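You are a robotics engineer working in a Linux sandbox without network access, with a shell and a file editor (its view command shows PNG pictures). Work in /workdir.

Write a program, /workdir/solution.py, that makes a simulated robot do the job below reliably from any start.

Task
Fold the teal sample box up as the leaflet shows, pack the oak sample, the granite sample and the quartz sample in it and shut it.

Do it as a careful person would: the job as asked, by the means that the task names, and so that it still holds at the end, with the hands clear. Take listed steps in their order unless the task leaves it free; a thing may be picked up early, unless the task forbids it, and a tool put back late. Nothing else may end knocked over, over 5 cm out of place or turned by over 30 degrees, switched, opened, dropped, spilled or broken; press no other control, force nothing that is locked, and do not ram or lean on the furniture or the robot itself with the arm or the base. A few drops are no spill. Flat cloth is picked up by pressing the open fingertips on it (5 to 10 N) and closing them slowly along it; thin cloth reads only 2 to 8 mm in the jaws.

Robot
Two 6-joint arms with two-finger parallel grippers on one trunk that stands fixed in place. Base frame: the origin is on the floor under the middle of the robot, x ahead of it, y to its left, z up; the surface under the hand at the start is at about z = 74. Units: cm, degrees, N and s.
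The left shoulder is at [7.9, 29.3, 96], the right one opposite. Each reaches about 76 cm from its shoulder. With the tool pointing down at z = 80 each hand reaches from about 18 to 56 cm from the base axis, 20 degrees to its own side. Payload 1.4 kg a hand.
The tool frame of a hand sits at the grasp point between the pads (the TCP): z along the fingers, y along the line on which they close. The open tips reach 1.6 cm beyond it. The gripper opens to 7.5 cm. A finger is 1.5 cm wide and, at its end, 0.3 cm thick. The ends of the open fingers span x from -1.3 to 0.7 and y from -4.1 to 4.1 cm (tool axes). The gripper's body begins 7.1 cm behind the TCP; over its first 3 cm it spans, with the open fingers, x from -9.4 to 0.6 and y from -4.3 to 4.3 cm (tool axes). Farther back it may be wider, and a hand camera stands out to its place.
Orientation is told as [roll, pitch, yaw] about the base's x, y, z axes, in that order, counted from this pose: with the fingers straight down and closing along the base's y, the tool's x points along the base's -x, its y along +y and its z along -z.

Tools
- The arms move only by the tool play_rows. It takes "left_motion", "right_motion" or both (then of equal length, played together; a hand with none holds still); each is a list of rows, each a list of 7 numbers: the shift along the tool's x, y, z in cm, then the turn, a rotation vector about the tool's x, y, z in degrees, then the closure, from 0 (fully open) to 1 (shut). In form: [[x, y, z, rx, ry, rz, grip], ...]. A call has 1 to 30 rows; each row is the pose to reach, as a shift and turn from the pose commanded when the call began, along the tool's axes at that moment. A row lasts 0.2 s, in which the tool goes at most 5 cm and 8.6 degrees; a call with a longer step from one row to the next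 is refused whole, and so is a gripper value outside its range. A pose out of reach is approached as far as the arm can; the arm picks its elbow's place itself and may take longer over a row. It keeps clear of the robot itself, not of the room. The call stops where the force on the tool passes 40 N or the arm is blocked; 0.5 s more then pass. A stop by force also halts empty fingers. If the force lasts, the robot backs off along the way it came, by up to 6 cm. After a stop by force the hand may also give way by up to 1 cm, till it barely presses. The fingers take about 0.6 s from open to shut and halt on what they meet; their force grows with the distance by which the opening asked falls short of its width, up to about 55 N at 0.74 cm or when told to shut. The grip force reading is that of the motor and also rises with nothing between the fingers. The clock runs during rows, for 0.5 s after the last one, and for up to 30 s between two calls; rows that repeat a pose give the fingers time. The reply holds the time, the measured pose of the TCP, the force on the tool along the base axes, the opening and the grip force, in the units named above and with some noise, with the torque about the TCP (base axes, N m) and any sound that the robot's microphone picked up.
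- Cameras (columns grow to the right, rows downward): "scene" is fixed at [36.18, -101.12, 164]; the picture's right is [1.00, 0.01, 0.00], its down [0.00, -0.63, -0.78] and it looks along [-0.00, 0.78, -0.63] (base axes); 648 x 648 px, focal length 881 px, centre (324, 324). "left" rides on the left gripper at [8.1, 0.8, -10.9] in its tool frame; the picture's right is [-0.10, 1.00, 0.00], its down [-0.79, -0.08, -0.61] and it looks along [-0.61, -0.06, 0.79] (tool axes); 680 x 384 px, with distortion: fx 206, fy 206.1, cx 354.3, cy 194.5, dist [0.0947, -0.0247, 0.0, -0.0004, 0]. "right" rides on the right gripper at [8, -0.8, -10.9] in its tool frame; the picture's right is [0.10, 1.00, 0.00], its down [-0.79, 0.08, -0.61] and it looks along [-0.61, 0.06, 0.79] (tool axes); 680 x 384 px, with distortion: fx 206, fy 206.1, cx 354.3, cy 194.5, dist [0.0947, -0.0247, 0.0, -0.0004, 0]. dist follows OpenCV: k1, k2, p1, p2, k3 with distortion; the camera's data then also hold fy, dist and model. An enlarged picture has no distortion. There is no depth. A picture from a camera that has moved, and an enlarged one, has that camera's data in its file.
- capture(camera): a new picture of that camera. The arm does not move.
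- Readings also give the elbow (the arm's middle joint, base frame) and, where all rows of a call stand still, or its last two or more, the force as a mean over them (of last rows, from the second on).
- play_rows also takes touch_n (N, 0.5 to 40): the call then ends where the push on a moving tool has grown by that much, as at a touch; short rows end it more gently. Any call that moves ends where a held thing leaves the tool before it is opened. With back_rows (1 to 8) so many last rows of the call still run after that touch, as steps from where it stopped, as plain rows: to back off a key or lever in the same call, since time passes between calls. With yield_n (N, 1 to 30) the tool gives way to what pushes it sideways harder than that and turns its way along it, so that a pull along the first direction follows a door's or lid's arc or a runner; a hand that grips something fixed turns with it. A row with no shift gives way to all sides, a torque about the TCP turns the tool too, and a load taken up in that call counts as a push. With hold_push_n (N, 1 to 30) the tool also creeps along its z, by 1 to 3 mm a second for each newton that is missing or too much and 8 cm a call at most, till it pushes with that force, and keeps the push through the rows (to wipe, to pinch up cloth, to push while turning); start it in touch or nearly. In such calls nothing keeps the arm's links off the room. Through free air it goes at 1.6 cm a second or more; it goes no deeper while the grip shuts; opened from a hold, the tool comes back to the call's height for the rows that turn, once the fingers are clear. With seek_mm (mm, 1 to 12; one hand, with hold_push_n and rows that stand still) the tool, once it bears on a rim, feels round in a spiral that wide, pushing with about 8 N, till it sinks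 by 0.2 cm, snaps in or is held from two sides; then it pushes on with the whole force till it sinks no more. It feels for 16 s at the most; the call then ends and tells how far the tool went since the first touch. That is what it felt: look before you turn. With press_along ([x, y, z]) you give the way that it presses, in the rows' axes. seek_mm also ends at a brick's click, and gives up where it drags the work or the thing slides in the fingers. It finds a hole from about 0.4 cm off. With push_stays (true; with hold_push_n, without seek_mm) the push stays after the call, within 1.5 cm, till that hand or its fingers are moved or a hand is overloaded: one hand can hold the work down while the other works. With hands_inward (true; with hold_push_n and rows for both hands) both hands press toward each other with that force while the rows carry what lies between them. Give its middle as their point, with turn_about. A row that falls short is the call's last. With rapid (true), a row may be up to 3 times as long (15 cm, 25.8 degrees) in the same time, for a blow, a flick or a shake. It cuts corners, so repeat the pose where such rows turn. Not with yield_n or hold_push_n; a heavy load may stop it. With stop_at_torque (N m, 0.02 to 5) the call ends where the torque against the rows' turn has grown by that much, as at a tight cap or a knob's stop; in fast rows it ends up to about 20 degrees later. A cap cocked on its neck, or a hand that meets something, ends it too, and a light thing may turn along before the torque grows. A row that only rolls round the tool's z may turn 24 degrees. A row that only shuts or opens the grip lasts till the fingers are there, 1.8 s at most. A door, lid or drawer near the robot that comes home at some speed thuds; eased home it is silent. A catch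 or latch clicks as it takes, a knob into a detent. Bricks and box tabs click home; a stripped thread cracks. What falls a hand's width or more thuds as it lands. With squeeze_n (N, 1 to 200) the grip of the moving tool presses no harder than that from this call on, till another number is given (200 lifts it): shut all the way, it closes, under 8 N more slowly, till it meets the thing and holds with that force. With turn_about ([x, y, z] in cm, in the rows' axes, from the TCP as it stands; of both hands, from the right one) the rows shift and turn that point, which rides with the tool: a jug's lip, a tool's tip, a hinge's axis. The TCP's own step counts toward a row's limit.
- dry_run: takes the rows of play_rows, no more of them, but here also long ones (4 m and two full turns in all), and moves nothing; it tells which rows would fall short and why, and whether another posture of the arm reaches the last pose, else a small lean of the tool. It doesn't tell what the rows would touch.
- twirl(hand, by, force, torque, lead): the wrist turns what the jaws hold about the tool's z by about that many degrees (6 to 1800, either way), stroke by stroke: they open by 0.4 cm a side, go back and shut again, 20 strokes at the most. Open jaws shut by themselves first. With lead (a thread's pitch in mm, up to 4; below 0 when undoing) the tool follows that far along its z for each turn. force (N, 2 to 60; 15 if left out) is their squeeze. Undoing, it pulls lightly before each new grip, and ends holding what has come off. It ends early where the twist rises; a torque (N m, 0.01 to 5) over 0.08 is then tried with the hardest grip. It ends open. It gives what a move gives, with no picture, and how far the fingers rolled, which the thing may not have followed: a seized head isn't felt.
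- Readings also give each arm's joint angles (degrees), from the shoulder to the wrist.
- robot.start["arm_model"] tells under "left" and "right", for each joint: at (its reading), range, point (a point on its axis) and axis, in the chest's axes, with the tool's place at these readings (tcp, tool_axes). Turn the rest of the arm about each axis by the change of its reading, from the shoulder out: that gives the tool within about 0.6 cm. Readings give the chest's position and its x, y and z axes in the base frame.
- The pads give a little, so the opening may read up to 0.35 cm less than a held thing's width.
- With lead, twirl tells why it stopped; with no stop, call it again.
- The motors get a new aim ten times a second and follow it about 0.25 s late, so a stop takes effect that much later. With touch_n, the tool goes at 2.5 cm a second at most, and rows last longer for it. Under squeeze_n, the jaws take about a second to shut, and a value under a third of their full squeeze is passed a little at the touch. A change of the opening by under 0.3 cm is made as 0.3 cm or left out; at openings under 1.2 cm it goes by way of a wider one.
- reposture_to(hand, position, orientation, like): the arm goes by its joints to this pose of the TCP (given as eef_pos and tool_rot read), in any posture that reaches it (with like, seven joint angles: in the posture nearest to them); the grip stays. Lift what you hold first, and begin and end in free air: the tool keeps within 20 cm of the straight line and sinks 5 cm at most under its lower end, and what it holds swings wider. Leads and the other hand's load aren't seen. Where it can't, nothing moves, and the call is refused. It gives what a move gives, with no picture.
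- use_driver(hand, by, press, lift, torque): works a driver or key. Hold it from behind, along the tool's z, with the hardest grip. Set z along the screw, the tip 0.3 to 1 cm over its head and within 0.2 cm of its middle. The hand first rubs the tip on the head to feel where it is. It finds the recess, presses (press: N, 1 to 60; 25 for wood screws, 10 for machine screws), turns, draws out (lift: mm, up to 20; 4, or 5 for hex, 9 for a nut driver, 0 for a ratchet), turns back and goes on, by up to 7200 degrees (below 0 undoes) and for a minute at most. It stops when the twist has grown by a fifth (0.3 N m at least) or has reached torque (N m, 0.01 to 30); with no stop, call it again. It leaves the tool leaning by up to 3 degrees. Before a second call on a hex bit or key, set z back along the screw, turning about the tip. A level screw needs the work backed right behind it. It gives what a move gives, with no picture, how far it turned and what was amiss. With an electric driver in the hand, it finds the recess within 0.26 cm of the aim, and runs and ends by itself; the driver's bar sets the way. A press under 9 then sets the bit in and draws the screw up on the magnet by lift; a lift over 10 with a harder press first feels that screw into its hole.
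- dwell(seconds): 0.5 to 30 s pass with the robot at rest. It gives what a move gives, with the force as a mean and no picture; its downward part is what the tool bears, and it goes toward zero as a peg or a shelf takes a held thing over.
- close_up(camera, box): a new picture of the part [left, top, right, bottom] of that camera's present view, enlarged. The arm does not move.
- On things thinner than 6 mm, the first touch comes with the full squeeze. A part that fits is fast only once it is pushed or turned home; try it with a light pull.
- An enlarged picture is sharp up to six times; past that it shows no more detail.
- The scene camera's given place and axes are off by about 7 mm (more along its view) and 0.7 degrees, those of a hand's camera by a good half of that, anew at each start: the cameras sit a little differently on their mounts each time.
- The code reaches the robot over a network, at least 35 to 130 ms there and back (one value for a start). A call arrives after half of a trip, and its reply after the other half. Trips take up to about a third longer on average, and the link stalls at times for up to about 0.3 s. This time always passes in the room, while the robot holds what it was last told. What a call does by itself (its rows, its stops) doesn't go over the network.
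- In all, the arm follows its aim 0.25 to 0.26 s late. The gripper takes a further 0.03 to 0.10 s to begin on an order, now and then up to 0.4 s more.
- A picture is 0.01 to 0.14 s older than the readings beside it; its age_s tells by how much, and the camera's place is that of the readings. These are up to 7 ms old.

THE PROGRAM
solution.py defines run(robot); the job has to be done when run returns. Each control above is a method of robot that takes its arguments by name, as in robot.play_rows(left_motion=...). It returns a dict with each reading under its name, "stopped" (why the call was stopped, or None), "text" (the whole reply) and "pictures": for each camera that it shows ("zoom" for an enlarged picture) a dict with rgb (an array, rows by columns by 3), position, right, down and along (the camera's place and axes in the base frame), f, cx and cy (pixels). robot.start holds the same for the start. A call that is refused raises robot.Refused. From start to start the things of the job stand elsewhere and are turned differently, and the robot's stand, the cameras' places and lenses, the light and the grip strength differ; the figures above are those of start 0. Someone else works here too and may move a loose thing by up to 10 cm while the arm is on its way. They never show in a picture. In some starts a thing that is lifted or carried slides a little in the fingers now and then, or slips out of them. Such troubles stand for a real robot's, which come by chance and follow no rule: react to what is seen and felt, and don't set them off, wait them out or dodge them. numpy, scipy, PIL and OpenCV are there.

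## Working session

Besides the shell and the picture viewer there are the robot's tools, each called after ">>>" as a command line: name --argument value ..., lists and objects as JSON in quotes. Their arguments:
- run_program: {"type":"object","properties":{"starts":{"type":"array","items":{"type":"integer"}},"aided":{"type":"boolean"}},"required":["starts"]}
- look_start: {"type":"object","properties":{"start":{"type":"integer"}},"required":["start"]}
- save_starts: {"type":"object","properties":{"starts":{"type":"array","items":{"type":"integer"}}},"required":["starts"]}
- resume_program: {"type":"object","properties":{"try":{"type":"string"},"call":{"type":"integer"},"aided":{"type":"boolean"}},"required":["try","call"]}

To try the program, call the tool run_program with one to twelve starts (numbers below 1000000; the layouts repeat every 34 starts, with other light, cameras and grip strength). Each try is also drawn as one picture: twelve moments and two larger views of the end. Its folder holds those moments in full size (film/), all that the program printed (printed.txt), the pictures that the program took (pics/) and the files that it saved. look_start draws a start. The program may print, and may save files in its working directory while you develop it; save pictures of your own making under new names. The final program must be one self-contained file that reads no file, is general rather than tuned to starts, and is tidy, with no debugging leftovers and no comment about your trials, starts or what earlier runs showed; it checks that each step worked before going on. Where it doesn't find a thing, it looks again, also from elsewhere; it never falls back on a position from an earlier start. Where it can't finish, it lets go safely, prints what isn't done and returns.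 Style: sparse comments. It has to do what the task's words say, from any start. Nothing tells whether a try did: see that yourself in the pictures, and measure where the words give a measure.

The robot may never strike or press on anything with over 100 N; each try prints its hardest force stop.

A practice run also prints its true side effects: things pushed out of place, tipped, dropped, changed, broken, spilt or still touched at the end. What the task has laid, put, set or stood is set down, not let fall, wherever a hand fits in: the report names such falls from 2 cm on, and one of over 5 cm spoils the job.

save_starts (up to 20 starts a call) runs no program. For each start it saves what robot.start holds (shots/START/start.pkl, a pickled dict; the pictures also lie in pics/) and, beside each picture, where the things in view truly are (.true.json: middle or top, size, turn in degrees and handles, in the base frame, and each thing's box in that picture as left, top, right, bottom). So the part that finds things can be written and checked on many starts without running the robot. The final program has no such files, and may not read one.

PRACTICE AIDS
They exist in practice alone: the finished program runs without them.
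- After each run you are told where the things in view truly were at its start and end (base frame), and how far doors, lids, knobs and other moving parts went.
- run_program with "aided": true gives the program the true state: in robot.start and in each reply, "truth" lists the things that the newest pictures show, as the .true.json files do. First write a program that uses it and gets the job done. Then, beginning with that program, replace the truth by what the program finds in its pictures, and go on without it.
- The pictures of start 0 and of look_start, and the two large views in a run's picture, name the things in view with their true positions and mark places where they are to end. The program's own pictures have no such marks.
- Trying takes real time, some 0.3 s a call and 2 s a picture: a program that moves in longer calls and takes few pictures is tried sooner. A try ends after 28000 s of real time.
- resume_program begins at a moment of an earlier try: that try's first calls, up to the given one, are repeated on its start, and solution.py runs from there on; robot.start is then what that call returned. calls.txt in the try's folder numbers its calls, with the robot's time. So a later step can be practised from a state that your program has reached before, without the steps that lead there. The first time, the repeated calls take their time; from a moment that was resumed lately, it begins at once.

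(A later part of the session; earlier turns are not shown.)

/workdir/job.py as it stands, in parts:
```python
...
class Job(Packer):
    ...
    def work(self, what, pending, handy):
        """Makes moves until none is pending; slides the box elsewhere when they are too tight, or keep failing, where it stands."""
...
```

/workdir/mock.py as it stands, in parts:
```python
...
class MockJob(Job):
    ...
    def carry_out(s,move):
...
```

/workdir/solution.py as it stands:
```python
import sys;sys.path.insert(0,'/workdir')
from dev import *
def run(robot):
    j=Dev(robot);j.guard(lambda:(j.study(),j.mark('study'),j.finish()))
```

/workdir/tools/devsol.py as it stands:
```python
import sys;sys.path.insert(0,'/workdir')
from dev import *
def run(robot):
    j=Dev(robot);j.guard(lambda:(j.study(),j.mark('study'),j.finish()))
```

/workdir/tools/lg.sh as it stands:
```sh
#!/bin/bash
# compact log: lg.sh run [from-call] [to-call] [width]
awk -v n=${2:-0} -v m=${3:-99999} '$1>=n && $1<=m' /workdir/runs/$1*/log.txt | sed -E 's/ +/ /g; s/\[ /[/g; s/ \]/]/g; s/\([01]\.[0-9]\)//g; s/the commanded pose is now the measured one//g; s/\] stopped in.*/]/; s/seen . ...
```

```bash
cd /workdir; while pgrep -f mock.py >/dev/null; do sleep 5; done; cat > tools/mshow.sh <<'E'
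sort -n /workdir/scratch/mock.txt | sed -E 's/trouble: the finger slid off the [a-z]+ sample//g; s/ (cr|sw|tu)-[a-z]+//g; s/carry-(.)[a-z]+/c\1/g; s/<carry_out[^ ]*//g; s/ +/ /g; s/ co cg cq li- sh-$//' | cut -c1-${1:-260}
E
bash tools/mshow.sh
```

```text
0 ok 51s co cq (40,-3,8) ro- (38,0,10) (35,-8,-10)
1 ok 45s co (38,0,-8) ro- (36,-3,-5) (35,-8,-18) route gap 0.2
2 ok 23s cq (39,0,22) (38,0,-8) cg (39,-1,10) ro- (35,-8,-18) route gap 0.2
3 ok 53s cg (38,-3,188) cq (41,0,195) ro- (38,0,178) (35,8,213)
4 ok 49s co (38,3,0) ro- (36,-3,-5) (35,-8,-18) route gap 0.2
5 ok 22s (38,0,-8) ro- (36,-3,-5) co cg dr-q cq li- sh-
6 ok 44s cg (38,-3,188) ro- (38,0,178) (35,8,198)
7 ok 49s (39,0,22) (40,0,-15) (39,2,18) ro- (36,-3,-5) (35,-11,-26)
8 ok 48s co (38,0,-8) ro- (36,-3,-5)
9 ok 42s (39,0,22) (38,0,-8) ro- (36,-3,-5)
10 ok 57s (39,0,158) (40,0,143) cg (38,-3,188) (40,0,195) ro- (38,0,178) (35,5,206) dr-o co cg dr-q cq li- sh-
11 ok 42s cg (39,0,-202) cq (38,0,-172) ro- (38,0,-182)
12 ok 21s (39,0,30) (38,0,-8) (38,2,10) ro- (35,-8,-18) route gap 0.2
13 ok 29s (38,0,0) ro- (38,-3,-5)
14 ok 40s co (38,0,-8) ro- (36,-3,-5)
15 ok 19s (39,0,22) (38,0,-8) (39,5,10) ro- (35,-8,-18) route gap 0.2
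16 ok 28s (38,-3,0) ro- (38,0,2) (34,-8,-3)
17 ok 192s co (34,9,166) (37,14,161) (39,18,158) (36,9,165) ro- (34,3,170) (38,9,162) (32,11,176) (34,11,168) (35,14,183)
18 ok 68s cg (39,0,22) (40,0,37) (38,3,0) (41,0,-8) ro- (36,-3,-5) (35,-11,-26) dr-o co cg dr-q dr-q cq li- sh-
19 ok 45s cg cq (39,0,158) (38,0,188) ro- (38,0,178) (35,8,198)
20 ok 31s co (38,3,0) ro- (36,-3,-12) (36,-5,-33) co cg dr-q cq li- sh-
21 ok 55s route gap 0.4 co (38,3,0) ro- (36,-3,-5) (35,-8,-18) route gap 0.2
22 ok 22s co (38,0,0) ro- (38,-3,-5)
23 ok 77s (39,0,22) (40,0,37) (38,3,0) co (41,0,-15) ro- (36,-3,-5) (35,-11,-26)
24 ok 44s cg (38,-3,-172) ro- (38,0,-182)
25 ok 43s co (39,0,158) (38,0,188) ro- (38,0,178)
26 ok 54s cg (39,0,-202) (38,0,-172) ro- (38,0,-182)
27 ok 72s co (39,0,22) (40,0,37) (38,3,0) (41,0,-8) ro- (36,-3,-5) (35,-11,-26)
28 ok 50s cg cq (39,0,158) (38,0,188) ro- (38,0,178) (35,8,198)
29 ok 49s (38,3,0) ro- (36,-3,-5) (35,-8,-18) route gap 0.2
30 ok 52s cg (39,0,22) (40,0,-15) ro- (36,-3,-5) (35,-11,-26) co cg dr-q dr-q cq li- sh-
31 ok 14s (38,-3,0) ro-
32 ok 18s (39,0,158) cq (38,0,188) (39,-2,170) ro- (35,8,198)
33 ok 53s co (39,0,22) (38,0,-8) ro- (36,-3,-5)
```

```bash
cd /workdir; ls -ld --time-style=full-iso runs/09[0-3]*/film.png runs/09[0-3]*/solution.py runs/089*/film.png| awk '{print $7,$9}'; cat tools/build.py
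```

```text
00:00:00.000000000 runs/089_start70/film.png
00:00:00.000000000 runs/089_start71/film.png
00:00:00.000000000 runs/089_start85/film.png
00:00:00.000000000 runs/089_start86/film.png
00:00:00.000000000 runs/090_start119/film.png
14:32:29.745527568 runs/090_start119/solution.py
00:00:00.000000000 runs/090_start120/film.png
14:32:22.952575950 runs/090_start120/solution.py
00:00:00.000000000 runs/090_start132/film.png
14:32:29.573777815 runs/090_start132/solution.py
00:00:00.000000000 runs/090_start133/film.png
14:32:22.694837595 runs/090_start133/solution.py
00:00:00.000000000 runs/091_start2/film.png
16:16:10.572242037 runs/091_start2/solution.py
00:00:00.000000000 runs/092_start3/film.png
18:17:58.547674065 runs/092_start3/solution.py
00:00:00.000000000 runs/093_start4/film.png
18:37:55.288249730 runs/093_start4/solution.py
"""Concatenates the modules into a self-contained program.  python tools/build.py [out]"""
import re,sys
out=[]
for name in 'core box sight room arms survey moves packing job'.split():
    lines=[l for l in open(f'/workdir/{name}.py').read().split('\n') if not l.rstrip().endswith('#dev') and not re.match(r'from \w+ import \*',l)]
    out.append('\n'.join(lines).strip('\n'))
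open(sys.argv[1] if len(sys.argv)>1 else '/workdir/solution.py','w').write('\n\n\n'.join(out)+'\n')
```

```bash
cd /workdir; for d in runs/090_start*; do ls -l --time-style=full-iso $d/c*.pkl | grep -v calls | awk '{print $7}' | sort | sed -n '1p;$p' | tr '\n' ' '; echo $d; done; df -h /workdir | tail -1; du -sh runs; cmp solution.py tools/devsol.py
```

```text
14:35:24.389230263 15:14:34.024571746 runs/090_start119
14:34:57.948687571 15:05:49.440114640 runs/090_start120
14:35:07.708471939 14:56:34.194545068 runs/090_start132
14:35:08.625701938 15:09:50.222068941 runs/090_start133
/dev/vda        252G  5.6G   76G   7% /
3.6G	runs
```

>>> run_program --starts '[119,133,132,102,118,112]' --aided true

```text
start 119: the program ran to its end; ended at 2317 s after 1417 calls; force stops 1, the hardest at 40 N; side effects: none; picture: runs/094_start119/film.png
truly, at the start (base frame, cm): teal sample box middle [30.0, -0.3, 74.1], turned 167.0 degrees; oak sample middle [33.1, 30.7, 75.0], turned -88.0 degrees; teal sample box inside top [30.0, -0.5, 74.3], turned 167.0 degrees; granite sample middle [33.9, -54.9, 75.0], turned 175.0 degrees; quartz sample middle [54.7, -50.4, 75.0], turned 96.0 degrees; teal sample box right side middle [18.2, 2.5, 74.1], turned to 0.0 degrees (shut 90.0, open 0.0); teal sample box back wall middle [27.5, -10.6, 74.1], turned to -0.0 degrees (shut 90.0, open 0.0); teal sample box front wall middle [32.5, 10.1, 74.1], turned to -0.0 degrees (shut 90.0, open 0.0); teal sample box lid flap middle [23.0, -29.8, 74.1], turned to 0.0 degrees (shut 90.0, open 0.0); teal sample box right back ear middle [15.8, -7.8, 74.1], turned to 0.0 degrees (shut 90.0, open 0.0); teal sample box wall top middle [33.1, 12.8, 74.1], turned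 to -0.0 degrees (shut 90.0, open 0.0); teal sample box right front ear middle [20.7, 13.0, 74.1], turned to -0.0 degrees (shut 90.0, open 0.0); teal sample box lid middle [25.2, -20.4, 74.1], turned to 0.0 degrees (shut 90.0, open 0.0); teal sample box left side middle [41.8, -3.1, 74.1], turned to 0.0 degrees (shut 90.0, open 0.0); teal sample box left lid wing middle [35.9, -23.3, 74.1], turned to 0.0 degrees (shut 90.0, open 0.0); teal sample box inner wall middle [33.8, 15.4, 74.1], turned to 0.0 degrees (shut 90.0, open 0.0)
truly, at the end (base frame, cm): teal sample box middle [34.5, 4.5, 74.2], turned -177.0 degrees; oak sample middle [29.7, 50.3, 75.0], turned 0.0 degrees; teal sample box inside top [34.5, 4.3, 74.3], turned -177.0 degrees; granite sample middle [33.9, -54.9, 75.0], turned 175.0 degrees; quartz sample middle [54.7, -50.4, 75.0], turned 96.0 degrees; teal sample box lid flap middle [36.2, -25.8, 74.2], turned to 0.1 degrees (shut 90.0, open 0.0); teal sample box wall top middle [34.1, 12.3, 79.0], turned to 91.7 degrees (shut 90.0, open 0.0); teal sample box right lid wing middle [24.8, -17.1, 75.0], turned to 26.2 degrees (shut 90.0, open 0.0); teal sample box front wall middle [34.1, 12.7, 76.6], turned to 89.4 degrees (shut 90.0, open 0.0); teal sample box lid middle [35.7, -16.2, 74.1], turned to 0.0 degrees (shut 90.0, open 0.0); teal sample box inner wall middle [34.1, 12.0, 76.6], turned to 87.5 degrees (shut 90.0, open 0.0); teal sample box right front ear middle [27.3, 12.0, 76.6], turned to 89.6 degrees (shut 90.0, open 0.0); teal sample box left front ear middle [40.7, 12.7, 76.5], turned to 89.6 degrees (shut 90.0, open 0.0); teal sample box left lid wing middle [44.8, -16.0, 76.0], turned to 94.1 degrees (shut 90.0, open 0.0); teal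 sample box back wall middle [35.1, -6.1, 74.2], turned to -0.0 degrees (shut 90.0, open 0.0); teal sample box right back ear middle [28.0, -3.5, 76.6], turned to 93.3 degrees (shut 90.0, open 0.0)
truly, parts that move: teal sample box right side turns from 90 (shut) to 0 (open) degrees: 0 at the start, 0 to 160.8 on the way, 89.5 at the end; teal sample box back wall turns from 90 (shut) to 0 (open) degrees: -0 at the start, -0.8 to 1.3 on the way, -0 at the end; teal sample box front wall turns from 90 (shut) to 0 (open) degrees: -0 at the start, -0.1 to 91.2 on the way, 89.4 at the end; teal sample box lid flap turns from 90 (shut) to 0 (open) degrees: 0 at the start, 0 to 0.1 on the way, 0.1 at the end; teal sample box right back ear turns from 90 (shut) to 0 (open) degrees: 0 at the start, -78.4 to 172 on the way, 93.3 at the end; teal sample box wall top turns from 90 (shut) to 0 (open) degrees: -0 at the start, -0.1 to 97.2 on the way, 91.7 at the end; teal sample box right front ear turns from 90 (shut) to 0 (open) degrees: -0 at the start, -78.4 to 172 on the way, 89.6 at the end; teal sample box lid turns from 90 (shut) to 0 (open) degrees: 0 at the start, -0.3 to 0.4 on the way, 0 at the end
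<study@53> cr-ls=25 sw-ls=93 [a move was cut short] ca-o [the oak sample is not where it was] ca-o (36,9,173) cr-rs=24 sw-ls=91 [the oak sample is not where it was] ca-o ca-o (39,15,165) [the way was blocked] sw-rs=24 [the way was blocked] sw-rs=24 (36,15,158) sw-rs=88 sw-rs=96 <sides@413> (34,-3,173) tu-lfe=94 (36,9,158) (38,11,163) tu-rfe=92 <ears@523> cr-iw=22 [a move was cut short] ro- ro- la- <wall@631> tu-lbe=95 (38,3,156) [the way was blocked] tu-rbe=-20 [the way was blocked] tu-rbe=-20 (36,-6,170) [the way was blocked] tu-rbe=-19 [the way was blocked] tu-rbe=-18 [the way was blocked] tu-rbe=-19 (37,6,170) [the way was blocked] tu-rbe=-20 [the way was blocked] tu-rbe=-20 tu-rbe=94 (32,8,175) cr-lw=26 sw-lw=95 (35,8,182) cr-rw=27 [the way was blocked] sw-rw=26 [the way was blocked] sw-rw=27 (34,14,183) [the way was blocked] sw-rw=28 [the way was blocked] sw-rw=29 [the way was blocked] sw-rw=29 (35,2,183) [the way was blocked] sw-rw=25 [the way was blocked] sw-rw=25 [the way was blocked] sw-rw=25 [the way was blocked] sw-rw=26 (31,8,190) [the way was blocked] sw-rw=27 [the way was blocked] sw-rw=26 [the way was blocked] sw-rw=26 (35,5,183) [the way was blocked] sw-rw=26 [the way was blocked] sw-rw=26 [the way was blocked] sw-rw=26 FAILED: raising the wings

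start 133: the program ran to its end; ended at 1426 s after 889 calls; force stops 0; side effects: none; picture: runs/094_start133/film.png
truly, at the start (base frame, cm): teal sample box middle [36.3, 2.2, 74.1], turned -10.0 degrees; oak sample middle [37.4, 42.3, 75.0], turned 37.0 degrees; teal sample box inside top [36.3, 2.4, 74.3], turned -10.0 degrees; granite sample middle [28.0, -35.6, 75.0], turned 117.0 degrees; quartz sample middle [53.0, -28.5, 75.0], turned -123.0 degrees; teal sample box inner wall middle [33.6, -13.7, 74.1], turned to 0.0 degrees (shut 90.0, open 0.0); teal sample box wall top middle [34.1, -11.0, 74.1], turned to -0.0 degrees (shut 90.0, open 0.0); teal sample box back wall middle [38.0, 12.7, 74.1], turned to -0.0 degrees (shut 90.0, open 0.0); teal sample box left back ear middle [26.1, 14.6, 74.1], turned to 0.0 degrees (shut 90.0, open 0.0); teal sample box front wall middle [34.5, -8.3, 74.1], turned to -0.0 degrees (shut 90.0, open 0.0); teal sample box left side middle [24.3, 4.2, 74.1], turned to 0.0 degrees (shut 90.0, open 0.0); teal sample box right front ear middle [46.4, -10.4, 74.1], turned to -0.0 degrees (shut 90.0, open 0.0); teal sample box lid middle [39.7, 22.7, 74.1], turned to 0.0 degrees (shut 90.0, open 0.0); teal sample box left lid wing middle [28.8, 24.8, 74.1], turned to 0.0 degrees (shut 90.0, open 0.0); teal sample box left front ear middle [22.6, -6.4, 74.1], turned to -0.0 degrees (shut 90.0, open 0.0); teal sample box right back ear middle [50.0, 10.6, 74.1], turned to 0.0 degrees (shut 90.0, open 0.0)
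truly, at the end (base frame, cm): teal sample box middle [51.3, -16.3, 75.3], turned 6.0 degrees; oak sample middle [37.4, 42.3, 75.0], turned 37.0 degrees; teal sample box inside top [51.3, -16.1, 75.4], turned 6.0 degrees; granite sample middle [28.0, -35.6, 75.0], turned 117.0 degrees; quartz sample middle [53.2, -28.9, 75.0], turned -126.0 degrees; teal sample box left front ear middle [45.4, -24.4, 78.6], turned to 89.6 degrees (shut 90.0, open 0.0); teal sample box left side middle [41.7, -16.9, 77.7], turned to 89.5 degrees (shut 90.0, open 0.0); teal sample box wall top middle [52.0, -23.5, 81.0], turned to 92.4 degrees (shut 90.0, open 0.0); teal sample box front wall middle [52.1, -24.1, 78.7], turned to 89.4 degrees (shut 90.0, open 0.0); teal sample box inner wall middle [52.0, -23.4, 78.6], turned to 86.8 degrees (shut 90.0, open 0.0); teal sample box left back ear middle [43.7, -9.1, 76.9], turned to 94.2 degrees (shut 90.0, open 0.0); teal sample box lid flap middle [48.5, 12.9, 75.9], turned to 61.1 degrees (shut 90.0, open 0.0); teal sample box right front ear middle [58.7, -23.1, 78.5], turned to 89.6 degrees (shut 90.0, open 0.0); teal sample box left lid wing middle [40.2, 3.7, 76.0], turned to 91.4 degrees (shut 90.0, open 0.0); teal sample box right side middle [60.9, -15.0, 77.7], turned to 91.5 degrees (shut 90.0, open 0.0); teal sample box back wall middle [50.3, -5.7, 74.3], turned to 4.1 degrees (shut 90.0, open 0.0)
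truly, parts that move: teal sample box inner wall turns from 90 (shut) to 0 (open) degrees: 0 at the start, 0 to 110.4 on the way, 86.8 at the end; teal sample box wall top turns from 90 (shut) to 0 (open) degrees: -0 at the start, -0 to 97.3 on the way, 92.4 at the end; teal sample box back wall turns from 90 (shut) to 0 (open) degrees: -0 at the start, -0.5 to 4.9 on the way, 4.1 at the end; teal sample box left back ear turns from 90 (shut) to 0 (open) degrees: 0 at the start, -78.7 to 172 on the way, 94.2 at the end; teal sample box front wall turns from 90 (shut) to 0 (open) degrees: -0 at the start, -0.1 to 90.8 on the way, 89.4 at the end; teal sample box left side turns from 90 (shut) to 0 (open) degrees: 0 at the start, 0 to 161 on the way, 89.5 at the end; teal sample box right front ear turns from 90 (shut) to 0 (open) degrees: -0 at the start, -58.6 to 172 on the way, 89.6 at the end; teal sample box lid turns from 90 (shut) to 0 (open) degrees: 0 at the start, -0.2 to 2.5 on the way, 2.5 at the end
<study@53> cr-rs=21 cr-ls=25 sw-rs=92 [the way was blocked] sw-ls=25 (38,0,13) [the way was blocked] sw-ls=25 [the way was blocked] sw-ls=24 (39,-3,21) [the way was blocked] sw-ls=24 [the way was blocked] sw-ls=24 [the way was blocked] sw-ls=24 (40,-0,7) sw-ls=94 <sides@346> tu-lfe=92 tu-rfe=94 <ears@399> cr-iw=21 ro- la- <wall@490> tu-lbe=96 tu-rbe=97 cr-lw=26 [the way was blocked] sw-lw=26 [the way was blocked] sw-lw=28 (34,-8,-10) cr-rw=23 sw-rw=97 [the way was blocked] sw-lw=29 [the way was blocked] sw-lw=29 (35,-8,-17) [the finger slid down to the crease] sw-lw=52 sw-lw=93 cr-f=26 sw-f=63 <folded@873> FAILED: packing the samples: no place was found for it

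start 132: the program ran to its end; ended at 1773 s after 1126 calls; force stops 0; side effects: none; picture: runs/094_start132/film.png
truly, at the start (base frame, cm): teal sample box middle [50.4, 7.5, 74.1], turned 14.0 degrees; oak sample middle [38.5, 47.4, 75.0], turned -53.0 degrees; teal sample box inside top [50.4, 7.7, 74.3], turned 14.0 degrees; granite sample middle [36.9, -26.4, 75.0], turned -96.0 degrees; quartz sample middle [66.6, -29.9, 75.0], turned -113.0 degrees; teal sample box left back ear middle [36.1, 14.8, 74.1], turned to 0.0 degrees (shut 90.0, open 0.0); teal sample box left lid wing middle [34.6, 25.3, 74.1], turned to 0.0 degrees (shut 90.0, open 0.0); teal sample box left side middle [38.7, 4.6, 74.1], turned to 0.0 degrees (shut 90.0, open 0.0); teal sample box back wall middle [47.8, 17.8, 74.1], turned to -0.0 degrees (shut 90.0, open 0.0); teal sample box lid middle [45.4, 27.6, 74.1], turned to 0.0 degrees (shut 90.0, open 0.0); teal sample box left front ear middle [41.3, -5.8, 74.1], turned to -0.0 degrees (shut 90.0, open 0.0); teal sample box lid flap middle [43.0, 37.0, 74.1], turned to 0.0 degrees (shut 90.0, open 0.0); teal sample box right lid wing middle [56.1, 30.6, 74.1], turned to 0.0 degrees (shut 90.0, open 0.0); teal sample box right back ear middle [59.6, 20.7, 74.1], turned to 0.0 degrees (shut 90.0, open 0.0); teal sample box front wall middle [53.0, -2.8, 74.1], turned to -0.0 degrees (shut 90.0, open 0.0); teal sample box wall top middle [53.7, -5.5, 74.1], turned to -0.0 degrees (shut 90.0, open 0.0)
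truly, at the end (base frame, cm): teal sample box middle [38.6, -0.7, 74.2], turned 14.0 degrees; oak sample middle [38.5, 47.4, 75.0], turned -53.0 degrees; teal sample box inside top [38.6, -0.5, 74.3], turned 14.0 degrees; granite sample middle [36.5, -47.9, 75.0], turned 91.0 degrees; quartz sample middle [66.6, -29.9, 75.0], turned -113.0 degrees; teal sample box lid flap middle [31.4, 28.8, 74.2], turned to 0.0 degrees (shut 90.0, open 0.0); teal sample box lid middle [33.7, 19.5, 74.2], turned to -0.0 degrees (shut 90.0, open 0.0); teal sample box left lid wing middle [22.9, 17.1, 74.2], turned to 0.0 degrees (shut 90.0, open 0.0); teal sample box right lid wing middle [44.4, 22.4, 74.2], turned to 0.0 degrees (shut 90.0, open 0.0); teal sample box wall top middle [41.3, -11.6, 78.4], turned to 32.4 degrees (shut 90.0, open 0.0); teal sample box inner wall middle [40.7, -9.3, 79.2], turned to 83.5 degrees (shut 90.0, open 0.0); teal sample box left front ear middle [34.0, -9.9, 76.5], turned to 89.4 degrees (shut 90.0, open 0.0); teal sample box front wall middle [40.9, -10.1, 76.1], turned to 52.3 degrees (shut 90.0, open 0.0); teal sample box back wall middle [36.1, 9.6, 74.2], turned to 0.0 degrees (shut 90.0, open 0.0); teal sample box left back ear middle [25.8, 6.8, 76.6], turned to -23.8 degrees (shut 90.0, open 0.0); teal sample box right back ear middle [47.3, 11.6, 76.7], turned to -41.0 degrees (shut 90.0, open 0.0)
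truly, parts that move: teal sample box left back ear turns from 90 (shut) to 0 (open) degrees: 0 at the start, -78.7 to 0 on the way, -23.8 at the end; teal sample box left lid wing turns from 90 (shut) to 0 (open) degrees: 0 at the start, 0 to 0 on the way, 0 at the end; teal sample box left side turns from 90 (shut) to 0 (open) degrees: 0 at the start, 0 to 161 on the way, 91.8 at the end; teal sample box back wall turns from 90 (shut) to 0 (open) degrees: -0 at the start, -0.4 to 4.2 on the way, 0 at the end; teal sample box lid turns from 90 (shut) to 0 (open) degrees: 0 at the start, -0.1 to 0.2 on the way, -0 at the end; teal sample box left front ear turns from 90 (shut) to 0 (open) degrees: -0 at the start, -78.8 to 172 on the way, 89.4 at the end; teal sample box lid flap turns from 90 (shut) to 0 (open) degrees: 0 at the start, 0 to 0 on the way, 0 at the end; teal sample box right lid wing turns from 90 (shut) to 0 (open) degrees: 0 at the start, 0 to 0.1 on the way, 0 at the end
<study@53> cr-ls=20 sw-ls=95 [a finger slid] cr-rs=-0 [a finger slid] cr-rs=-0 ca-g (39,0,22) cr-rs=21 sw-rs=94 <sides@268> tu-rfe=94 (39,-0,-15) (41,0,-0) (41,-0,-8) tu-lfe=93 <ears@378> cr-iw=21 ro- [the fingers did not get down beside the front wall] ro- (39,2,9) [the fingers did not get down beside the front wall] ro- [the fingers did not get down beside the front wall] ro- [the fingers did not get down beside the front wall] ro- (39,2,17) ro- [the fingers did not get down beside the front wall] ro- ro- ro- (39,-1,10) ro- [the fingers did not get down beside the front wall] ro- [the fingers did not get down beside the front wall] ro- [the fingers did not get down beside the front wall] ro- ro- (39,-1,17) ro- ro- ro- ro- ro- FAILED: rolling the front wall

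start 102: the program ran to its end; ended at 1217 s after 802 calls; force stops 0; side effects: none; picture: runs/094_start102/film.png
truly, at the start (base frame, cm): teal sample box middle [34.8, 3.0, 74.1], turned 23.0 degrees; oak sample middle [28.7, 38.4, 75.0], turned 162.0 degrees; teal sample box inside top [34.7, 3.1, 74.3], turned 23.0 degrees; granite sample middle [32.6, -36.1, 75.0], turned -40.0 degrees; quartz sample middle [52.7, -23.9, 75.0], turned -162.0 degrees; teal sample box back wall middle [30.6, 12.7, 74.1], turned to -0.0 degrees (shut 90.0, open 0.0); teal sample box inner wall middle [41.2, -11.8, 74.1], turned to -0.0 degrees (shut 90.0, open 0.0); teal sample box wall top middle [40.1, -9.3, 74.1], turned to -0.0 degrees (shut 90.0, open 0.0); teal sample box left front ear middle [28.0, -11.7, 74.1], turned to -0.0 degrees (shut 90.0, open 0.0); teal sample box front wall middle [39.0, -6.8, 74.1], turned to -0.0 degrees (shut 90.0, open 0.0); teal sample box right back ear middle [41.7, 17.5, 74.1], turned to 0.0 degrees (shut 90.0, open 0.0); teal sample box lid middle [26.6, 22.0, 74.1], turned to 0.0 degrees (shut 90.0, open 0.0); teal sample box left back ear middle [19.5, 7.9, 74.1], turned to 0.0 degrees (shut 90.0, open 0.0); teal sample box right side middle [45.9, 7.8, 74.1], turned to 0.0 degrees (shut 90.0, open 0.0); teal sample box left side middle [23.7, -1.8, 74.1], turned to 0.0 degrees (shut 90.0, open 0.0); teal sample box right lid wing middle [36.6, 26.7, 74.1], turned to 0.0 degrees (shut 90.0, open 0.0)
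truly, at the end (base frame, cm): teal sample box middle [36.0, -6.0, 74.1], turned -5.0 degrees; oak sample middle [35.8, -5.8, 75.3], turned 83.0 degrees; teal sample box inside top [36.0, -5.8, 74.3], turned -5.0 degrees; granite sample middle [30.6, -5.2, 75.3], turned 87.0 degrees; quartz sample middle [41.5, -6.2, 75.3], turned -95.0 degrees; teal sample box wall top middle [35.4, -13.8, 79.0], turned to 91.6 degrees (shut 90.0, open 0.0); teal sample box front wall middle [35.3, -14.1, 76.6], turned to 89.4 degrees (shut 90.0, open 0.0); teal sample box left front ear middle [28.7, -13.2, 76.6], turned to 89.6 degrees (shut 90.0, open 0.0); teal sample box inner wall middle [35.4, -13.4, 76.6], turned to 87.5 degrees (shut 90.0, open 0.0); teal sample box lid flap middle [35.4, -13.0, 76.4], turned to 84.9 degrees (shut 90.0, open 0.0); teal sample box lid middle [36.1, -5.3, 78.7], turned to 94.8 degrees (shut 90.0, open 0.0); teal sample box left side middle [26.4, -5.2, 76.6], turned to 89.7 degrees (shut 90.0, open 0.0); teal sample box left lid wing middle [26.9, -4.8, 76.8], turned to 90.4 degrees (shut 90.0, open 0.0); teal sample box right lid wing middle [45.0, -6.2, 76.8], turned to 95.6 degrees (shut 90.0, open 0.0); teal sample box right side middle [45.6, -6.7, 76.6], turned to 89.7 degrees (shut 90.0, open 0.0); teal sample box left back ear middle [29.8, 2.4, 76.6], turned to 89.5 degrees (shut 90.0, open 0.0)
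truly, parts that move: teal sample box back wall turns from 90 (shut) to 0 (open) degrees: -0 at the start, -0.5 to 90.6 on the way, 87.6 at the end; teal sample box inner wall turns from 90 (shut) to 0 (open) degrees: -0 at the start, -0.2 to 111 on the way, 87.5 at the end; teal sample box wall top turns from 90 (shut) to 0 (open) degrees: -0 at the start, -0.2 to 97 on the way, 91.6 at the end; teal sample box left front ear turns from 90 (shut) to 0 (open) degrees: -0 at the start, -41 to 172 on the way, 89.6 at the end; teal sample box front wall turns from 90 (shut) to 0 (open) degrees: -0 at the start, -0.1 to 90.7 on the way, 89.4 at the end; teal sample box right back ear turns from 90 (shut) to 0 (open) degrees: 0 at the start, -76.3 to 172 on the way, 89.5 at the end; teal sample box lid turns from 90 (shut) to 0 (open) degrees: 0 at the start, -0.1 to 94.9 on the way, 94.8 at the end; teal sample box left back ear turns from 90 (shut) to 0 (open) degrees: 0 at the start, -48.8 to 172 on the way, 89.5 at the end
<study@53> cr-ls=25 cr-rs=24 sw-rs=94 sw-ls=90 <sides@158> tu-rfe=93 [the oak sample is not where it was] ca-o ca-o ca-q (38,-3,1) tu-lfe=93 <ears@289> cr-iw=22 ro- la- <wall@375> (36,-3,-5) tu-rbe=94 tu-lbe=95 cr-rw=25 sw-rw=98 cr-lw=25 [the way was blocked] sw-lw=25 sw-lw=96 cr-f=26 sw-f=65 <folded@632> ca-o ca-g ca-q <packed@728> li- li- sh-

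start 118: the program ran to its end; ended at 3223 s after 2092 calls; force stops 1, the hardest at 50 N; side effects: none; picture: runs/094_start118/film.png
truly, at the start (base frame, cm): teal sample box middle [32.9, -4.4, 74.1], turned 28.0 degrees; oak sample middle [41.3, 51.5, 75.0], turned -118.0 degrees; teal sample box inside top [32.8, -4.2, 74.3], turned 28.0 degrees; granite sample middle [28.7, -37.5, 75.0], turned 168.0 degrees; quartz sample middle [51.9, -32.2, 75.0], turned 145.0 degrees; teal sample box left front ear middle [27.3, -19.5, 74.1], turned to -0.0 degrees (shut 90.0, open 0.0); teal sample box inner wall middle [40.5, -18.6, 74.1], turned to -0.0 degrees (shut 90.0, open 0.0); teal sample box wall top middle [39.2, -16.2, 74.1], turned to -0.0 degrees (shut 90.0, open 0.0); teal sample box front wall middle [37.9, -13.7, 74.1], turned to -0.0 degrees (shut 90.0, open 0.0); teal sample box back wall middle [27.8, 5.0, 74.1], turned to -0.0 degrees (shut 90.0, open 0.0); teal sample box left side middle [22.2, -10.1, 74.1], turned to 0.0 degrees (shut 90.0, open 0.0); teal sample box lid middle [23.1, 13.9, 74.1], turned to -0.0 degrees (shut 90.0, open 0.0); teal sample box left back ear middle [17.2, -0.8, 74.1], turned to 0.0 degrees (shut 90.0, open 0.0); teal sample box right back ear middle [38.5, 10.7, 74.1], turned to 0.0 degrees (shut 90.0, open 0.0); teal sample box left lid wing middle [13.1, 8.9, 74.1], turned to 0.0 degrees (shut 90.0, open 0.0); teal sample box right front ear middle [48.6, -8.1, 74.1], turned to -0.0 degrees (shut 90.0, open 0.0)
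truly, at the end (base frame, cm): teal sample box middle [37.8, -4.7, 74.1], turned 2.0 degrees; oak sample middle [37.4, -5.0, 75.3], turned 92.0 degrees; teal sample box inside top [37.8, -4.5, 74.3], turned 2.0 degrees; granite sample middle [31.5, -6.9, 75.3], turned -83.0 degrees; quartz sample middle [43.8, -6.6, 75.3], turned -93.0 degrees; teal sample box wall top middle [38.0, -12.5, 79.0], turned to 91.1 degrees (shut 90.0, open 0.0); teal sample box left front ear middle [31.3, -12.7, 76.6], turned to 89.6 degrees (shut 90.0, open 0.0); teal sample box front wall middle [38.0, -12.9, 76.6], turned to 89.4 degrees (shut 90.0, open 0.0); teal sample box inner wall middle [38.0, -12.1, 76.6], turned to 88.0 degrees (shut 90.0, open 0.0); teal sample box lid middle [37.5, 5.2, 84.5], turned to 68.5 degrees (shut 90.0, open 0.0); teal sample box left lid wing middle [28.8, 3.1, 84.3], turned to 103.5 degrees (shut 90.0, open 0.0); teal sample box lid flap middle [37.6, 1.1, 92.2], turned to 64.7 degrees (shut 90.0, open 0.0); teal sample box right front ear middle [44.7, -12.3, 76.5], turned to 89.6 degrees (shut 90.0, open 0.0); teal sample box left side middle [28.2, -4.9, 76.6], turned to 91.0 degrees (shut 90.0, open 0.0); teal sample box right lid wing middle [46.3, 3.6, 84.3], turned to 103.5 degrees (shut 90.0, open 0.0); teal sample box back wall middle [37.5, 5.4, 75.7], turned to 37.8 degrees (shut 90.0, open 0.0)
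truly, parts that move: teal sample box left front ear turns from 90 (shut) to 0 (open) degrees: -0 at the start, -62.9 to 172 on the way, 89.6 at the end; teal sample box inner wall turns from 90 (shut) to 0 (open) degrees: -0 at the start, -0.2 to 111.9 on the way, 88 at the end; teal sample box wall top turns from 90 (shut) to 0 (open) degrees: -0 at the start, -0.1 to 96.2 on the way, 91.1 at the end; teal sample box front wall turns from 90 (shut) to 0 (open) degrees: -0 at the start, -0.1 to 90.7 on the way, 89.4 at the end; teal sample box back wall turns from 90 (shut) to 0 (open) degrees: -0 at the start, -0.9 to 68.6 on the way, 37.8 at the end; teal sample box left side turns from 90 (shut) to 0 (open) degrees: 0 at the start, 0 to 158 on the way, 91 at the end; teal sample box lid turns from 90 (shut) to 0 (open) degrees: -0 at the start, -1 to 110.5 on the way, 68.5 at the end; teal sample box left back ear turns from 90 (shut) to 0 (open) degrees: 0 at the start, -69.4 to 172 on the way, 146.7 at the end
<study@54> cr-rs=24 sw-rs=94 (37,-3,16) cr-ls=25 [the way was blocked] sw-ls=25 [the way was blocked] sw-ls=25 (39,-3,8) [the way was blocked] sw-ls=26 [the way was blocked] sw-ls=25 [the way was blocked] sw-ls=26 (39,-6,22) [the way was blocked] sw-ls=25 [the way was blocked] sw-ls=25 sw-ls=92 <sides@365> (36,-0,0) tu-rfe=93 tu-lfe=92 <ears@436> cr-iw=20 ro- la- <wall@526> [the way was blocked] tu-lbe=-16 (36,3,3) [the way was blocked] tu-lbe=-16 [the way was blocked] tu-lbe=-15 (37,-0,3) (37,3,3) tu-lbe=96 (36,-3,2) tu-rbe=94 cr-rw=27 sw-rw=96 cr-lw=-0 cr-lw=25 [the way was blocked] sw-lw=24 [the way was blocked] sw-lw=25 (35,-7,-10) sw-lw=97 cr-f=26 sw-f=66 <folded@986> ca-o ca-g ca-q <packed@1083> li- [the box is not where it was] sh- [the box is not where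 it was] sh- (38,-3,-4) [the box is not where it was] sh- [the box is not where it was] sh- [the box is not where it was] sh- (37,-3,-11) [the box is not where it was] sh- [the box is not where it was] sh- [the box is not where it was] sh- [the box is not where it was] sh- (38,-2,3) sh- sh- sh- sh- sh- (37,-2,-4) [the box is not where it was] sh- [the box is not where it was] sh- sh- sh- (37,0,-4) sh- sh- sh- (39,-2,-5) sh- sh- sh- sh- (37,-5,2) sh- sh- [the box is not where it was] sh-

start 112: the program ran to its end; ended at 1620 s after 1074 calls; force stops 0; side effects: none; picture: runs/094_start112/film.png
truly, at the start (base frame, cm): teal sample box middle [50.1, 4.7, 74.1], turned 176.0 degrees; oak sample middle [66.2, 42.7, 75.0], turned 101.0 degrees; teal sample box inside top [50.1, 4.5, 74.3], turned 176.0 degrees; granite sample middle [37.7, -41.6, 75.0], turned -104.0 degrees; quartz sample middle [61.4, -46.9, 75.0], turned -101.0 degrees; teal sample box right side middle [38.0, 5.5, 74.1], turned to 0.0 degrees (shut 90.0, open 0.0); teal sample box right front ear middle [38.7, 16.2, 74.1], turned to -0.0 degrees (shut 90.0, open 0.0); teal sample box right back ear middle [37.4, -5.1, 74.1], turned to 0.0 degrees (shut 90.0, open 0.0); teal sample box right lid wing middle [37.7, -15.6, 74.1], turned to 0.0 degrees (shut 90.0, open 0.0); teal sample box front wall middle [50.8, 15.3, 74.1], turned to -0.0 degrees (shut 90.0, open 0.0); teal sample box wall top middle [51.0, 18.1, 74.1], turned to -0.0 degrees (shut 90.0, open 0.0); teal sample box inner wall middle [51.2, 20.8, 74.1], turned to 0.0 degrees (shut 90.0, open 0.0); teal sample box back wall middle [49.4, -5.9, 74.1], turned to -0.0 degrees (shut 90.0, open 0.0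); teal sample box lid middle [48.8, -16.0, 74.1], turned to 0.0 degrees (shut 90.0, open 0.0); teal sample box lid flap middle [48.2, -25.6, 74.1], turned to 0.0 degrees (shut 90.0, open 0.0); teal sample box left side middle [62.2, 3.9, 74.1], turned to 0.0 degrees (shut 90.0, open 0.0)
truly, at the end (base frame, cm): teal sample box middle [37.6, -0.1, 74.1], turned 178.0 degrees; oak sample middle [37.3, -1.2, 75.3], turned -92.0 degrees; teal sample box inside top [37.6, -0.2, 74.3], turned 178.0 degrees; granite sample middle [31.9, -0.2, 75.3], turned -92.0 degrees; quartz sample middle [43.1, -0.5, 75.3], turned -92.0 degrees; teal sample box wall top middle [37.9, 7.8, 79.0], turned to 91.6 degrees (shut 90.0, open 0.0); teal sample box right front ear middle [31.2, 8.0, 76.6], turned to 89.6 degrees (shut 90.0, open 0.0); teal sample box right back ear middle [30.5, -7.7, 76.6], turned to 89.8 degrees (shut 90.0, open 0.0); teal sample box back wall middle [37.4, -8.3, 76.6], turned to 87.6 degrees (shut 90.0, open 0.0); teal sample box front wall middle [37.9, 8.1, 76.6], turned to 89.4 degrees (shut 90.0, open 0.0); teal sample box inner wall middle [37.9, 7.4, 76.6], turned to 87.6 degrees (shut 90.0, open 0.0); teal sample box lid flap middle [37.9, 6.9, 76.6], turned to 85.5 degrees (shut 90.0, open 0.0); teal sample box left front ear middle [44.6, 7.6, 76.6], turned to 89.6 degrees (shut 90.0, open 0.0); teal sample box lid middle [37.6, -0.8, 78.8], turned to 94.2 degrees (shut 90.0, open 0.0); teal sample box right lid wing middle [28.4, -0.2, 76.9], turned to 89.5 degrees (shut 90.0, open 0.0); teal sample box right side middle [28.0, 0.2, 76.6], turned to 89.7 degrees (shut 90.0, open 0.0)
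truly, parts that move: teal sample box right side turns from 90 (shut) to 0 (open) degrees: 0 at the start, 0 to 155 on the way, 89.7 at the end; teal sample box right front ear turns from 90 (shut) to 0 (open) degrees: -0 at the start, -128.1 to 172 on the way, 89.6 at the end; teal sample box right back ear turns from 90 (shut) to 0 (open) degrees: 0 at the start, -59.7 to 172 on the way, 89.8 at the end; teal sample box right lid wing turns from 90 (shut) to 0 (open) degrees: 0 at the start, 0 to 172 on the way, 89.5 at the end; teal sample box front wall turns from 90 (shut) to 0 (open) degrees: -0 at the start, -0.3 to 91.2 on the way, 89.4 at the end; teal sample box wall top turns from 90 (shut) to 0 (open) degrees: -0 at the start, -0.2 to 96.9 on the way, 91.6 at the end; teal sample box inner wall turns from 90 (shut) to 0 (open) degrees: 0 at the start, -0.1 to 109.9 on the way, 87.6 at the end; teal sample box back wall turns from 90 (shut) to 0 (open) degrees: -0 at the start, -1.3 to 90.6 on the way, 87.6 at the end
<study@53> cr-iw=19 [the fingers missed the card] (50,1,177) (39,-1,159) cr-ls=22 sw-ls=94 (41,-0,143) [a finger slid] cr-rs=0 cr-rs=24 sw-rs=91 <sides@263> (38,-0,171) (38,3,180) tu-lfe=95 (40,0,194) tu-rfe=-29 tu-rfe=93 <ears@392> ro- la- <wall@450> tu-rbe=95 (38,3,186) tu-lbe=96 cr-lw=22 sw-lw=83 sw-lw=99 (35,5,205) (35,11,205) cr-rw=20 sw-rw=96 cr-f=25 sw-f=73 <folded@748> [the oak sample is not where it was] dr-o [the oak sample is not where it was] dr-o dr-o dr-o ca-o ca-g dr-q (38,-0,177) [a move was cut short] ca-q ca-q <packed@1016> li- sh-
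```

```bash
cd /workdir
grep -h '!!' runs/094*/log.txt | sed -E 's/[0-9]+\.[0-9]+/N/g; s/ -?N,?//g; s/^[0-9]+ +//; s/row [0-9]+/row/g' | cut -c1-150 | sort | uniq -c | sort -rn | head -20; tools/lg.sh 094_start133 130 215 200 | grep -v "^[0-9]* *\(gate\|bear\|clamp\|rolled\|landed\)"
```

```text
     13 !! ['stopped in row (right hand): the held thing left the tool; the commanded pose is now the measured one'] stopped in row (right hand): the held thi
     11 !! ["left hand out of reach, approached as far as the arm can: row (row: the arm would meet the robot's body; short by cm and degrees)"]one [-N,] [-N,
     10 !! ["left hand out of reach, approached as far as the arm can: row (row: the arm would meet the robot's body; short by cm and degrees)"]one [N,] [N,]
      8 !! ["left hand out of reach, approached as far as the arm can: row (row: the arm would meet the robot's body; short by cm and degrees)"]one [-N,] [N,]
      7 !! ["right hand out of reach, approached as far as the arm can: row (row: the arm would meet the robot's body; short by cm and degrees)"]one [N,] [-N,
      5 !! ['heard: click, click']one [N,] [N,]
      4 !! ['stopped in row (left hand): the held thing left the tool; the commanded pose is now the measured one'] stopped in row (left hand): the held thing
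      4 !! ["right hand out of reach, approached as far as the arm can: row (row: the arm would meet the robot's body; short by cm and degrees)"]one [N,] [N,]
      3 !! ['stopped in row (left hand): the arm was blocked (hand on something outside); the commanded pose is now the measured one'] stopped in row (left ha
      3 !! ["right hand out of reach, approached as far as the arm can: row (row: the arm would meet the robot's body; short by cm and degrees)"]one [-N,] [-N
      2 !! ['stopped in row (right hand): the arm was blocked (hand on something outside); the commanded pose is now the measured one'] stopped in row (right 
      2 !! ["right hand out of reach, approached as far as the arm can: row (row: the arm would meet the robot's body; short by cm and degrees)"]one [-N,] [N,
      2 !! ["left hand out of reach, approached as far as the arm can: row (row: the arm would meet the robot's body; short by cm and degrees)"]one [N,] [-N,]
      1 !! ['stopped in row (left hand): the force on the tool passed its limit at 50 (the readings are from after the stop); the commanded pose is now the me
      1 !! ['stopped in row (left hand): the force on the tool passed its limit at 40 (the readings are from after the stop); the commanded pose is now the me
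134 seen TRUE [36.7 2.2 -11.] ls 24 rs 91 rfe -31 rbe -34
134 raising the sides [('sweep', 'left side')] [0.5]
141 hold r tip [42. 1.1 73.9] rpy [-7. -13. 151.] F [0.5 0.4 18.] w 0.00 [42.2 1.3 74.3]
142 !! ["left hand : row 11 (row 11: the arm would meet the robot's body; short by 0.5 cm and 2.0 degrees)"] None [-0.4, -0.3, 0.3] [0.9, 0.1, 17.7]
142 trouble: the way was blocked
156 seen TRUE [36.7 2.2 -11.] ls 24 rs 91 rfe -31 rbe -34
156 raising the sides [('sweep', 'left side')] [0.5]
156 station 1.5 1.2 [39. 0. 14.5] 6
156 bring [39. 0. 14.5] right side []
163 grip l tip [45.7 0.3 76.6] rpy [2. -10. -101.] F [0.1 -0. 0.8] w 0.24 [45.7 0.6 76.3]
173 seen TRUE [38.8 0. 13.] ls 24 rs 91 rfe -31 rbe -34
173 raising the sides [('sweep', 'left side')] [1.2]
180 hold l tip [44.4 1.8 74.] rpy [-7. -13. -59.] F [-0.5 -0. 17.] w 0.00 [44.3 1.7 74.3]
181 !! ["right hand : row 15 (row 15: the arm would meet the robot's body; short by 1.3 cm and 0.0 degrees)"] None [0.3, -0.1, 16.9] [-0.2, 0.1, 0.3]
181 trouble: the way was blocked
195 seen TRUE [38.8 0. 13.] ls 24 rs 91 rfe -31 rbe -34
195 raising the sides [('sweep', 'left side')] [1.1]
202 hold r tip [45.3 -2.5 73.8] rpy [0. 14. -60.] F [0.4 0.7 17.5] w 0.00 [45.2 -2.3 74.3]
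203 !! ["left hand : row 13 (row 13: the arm would meet the robot's body; short by 0.4 cm and 1.0 degrees)"] None [0.0, -1.0, 0.8] [0.9, 0.7, 18.2]
203 trouble: the way was blocked
```

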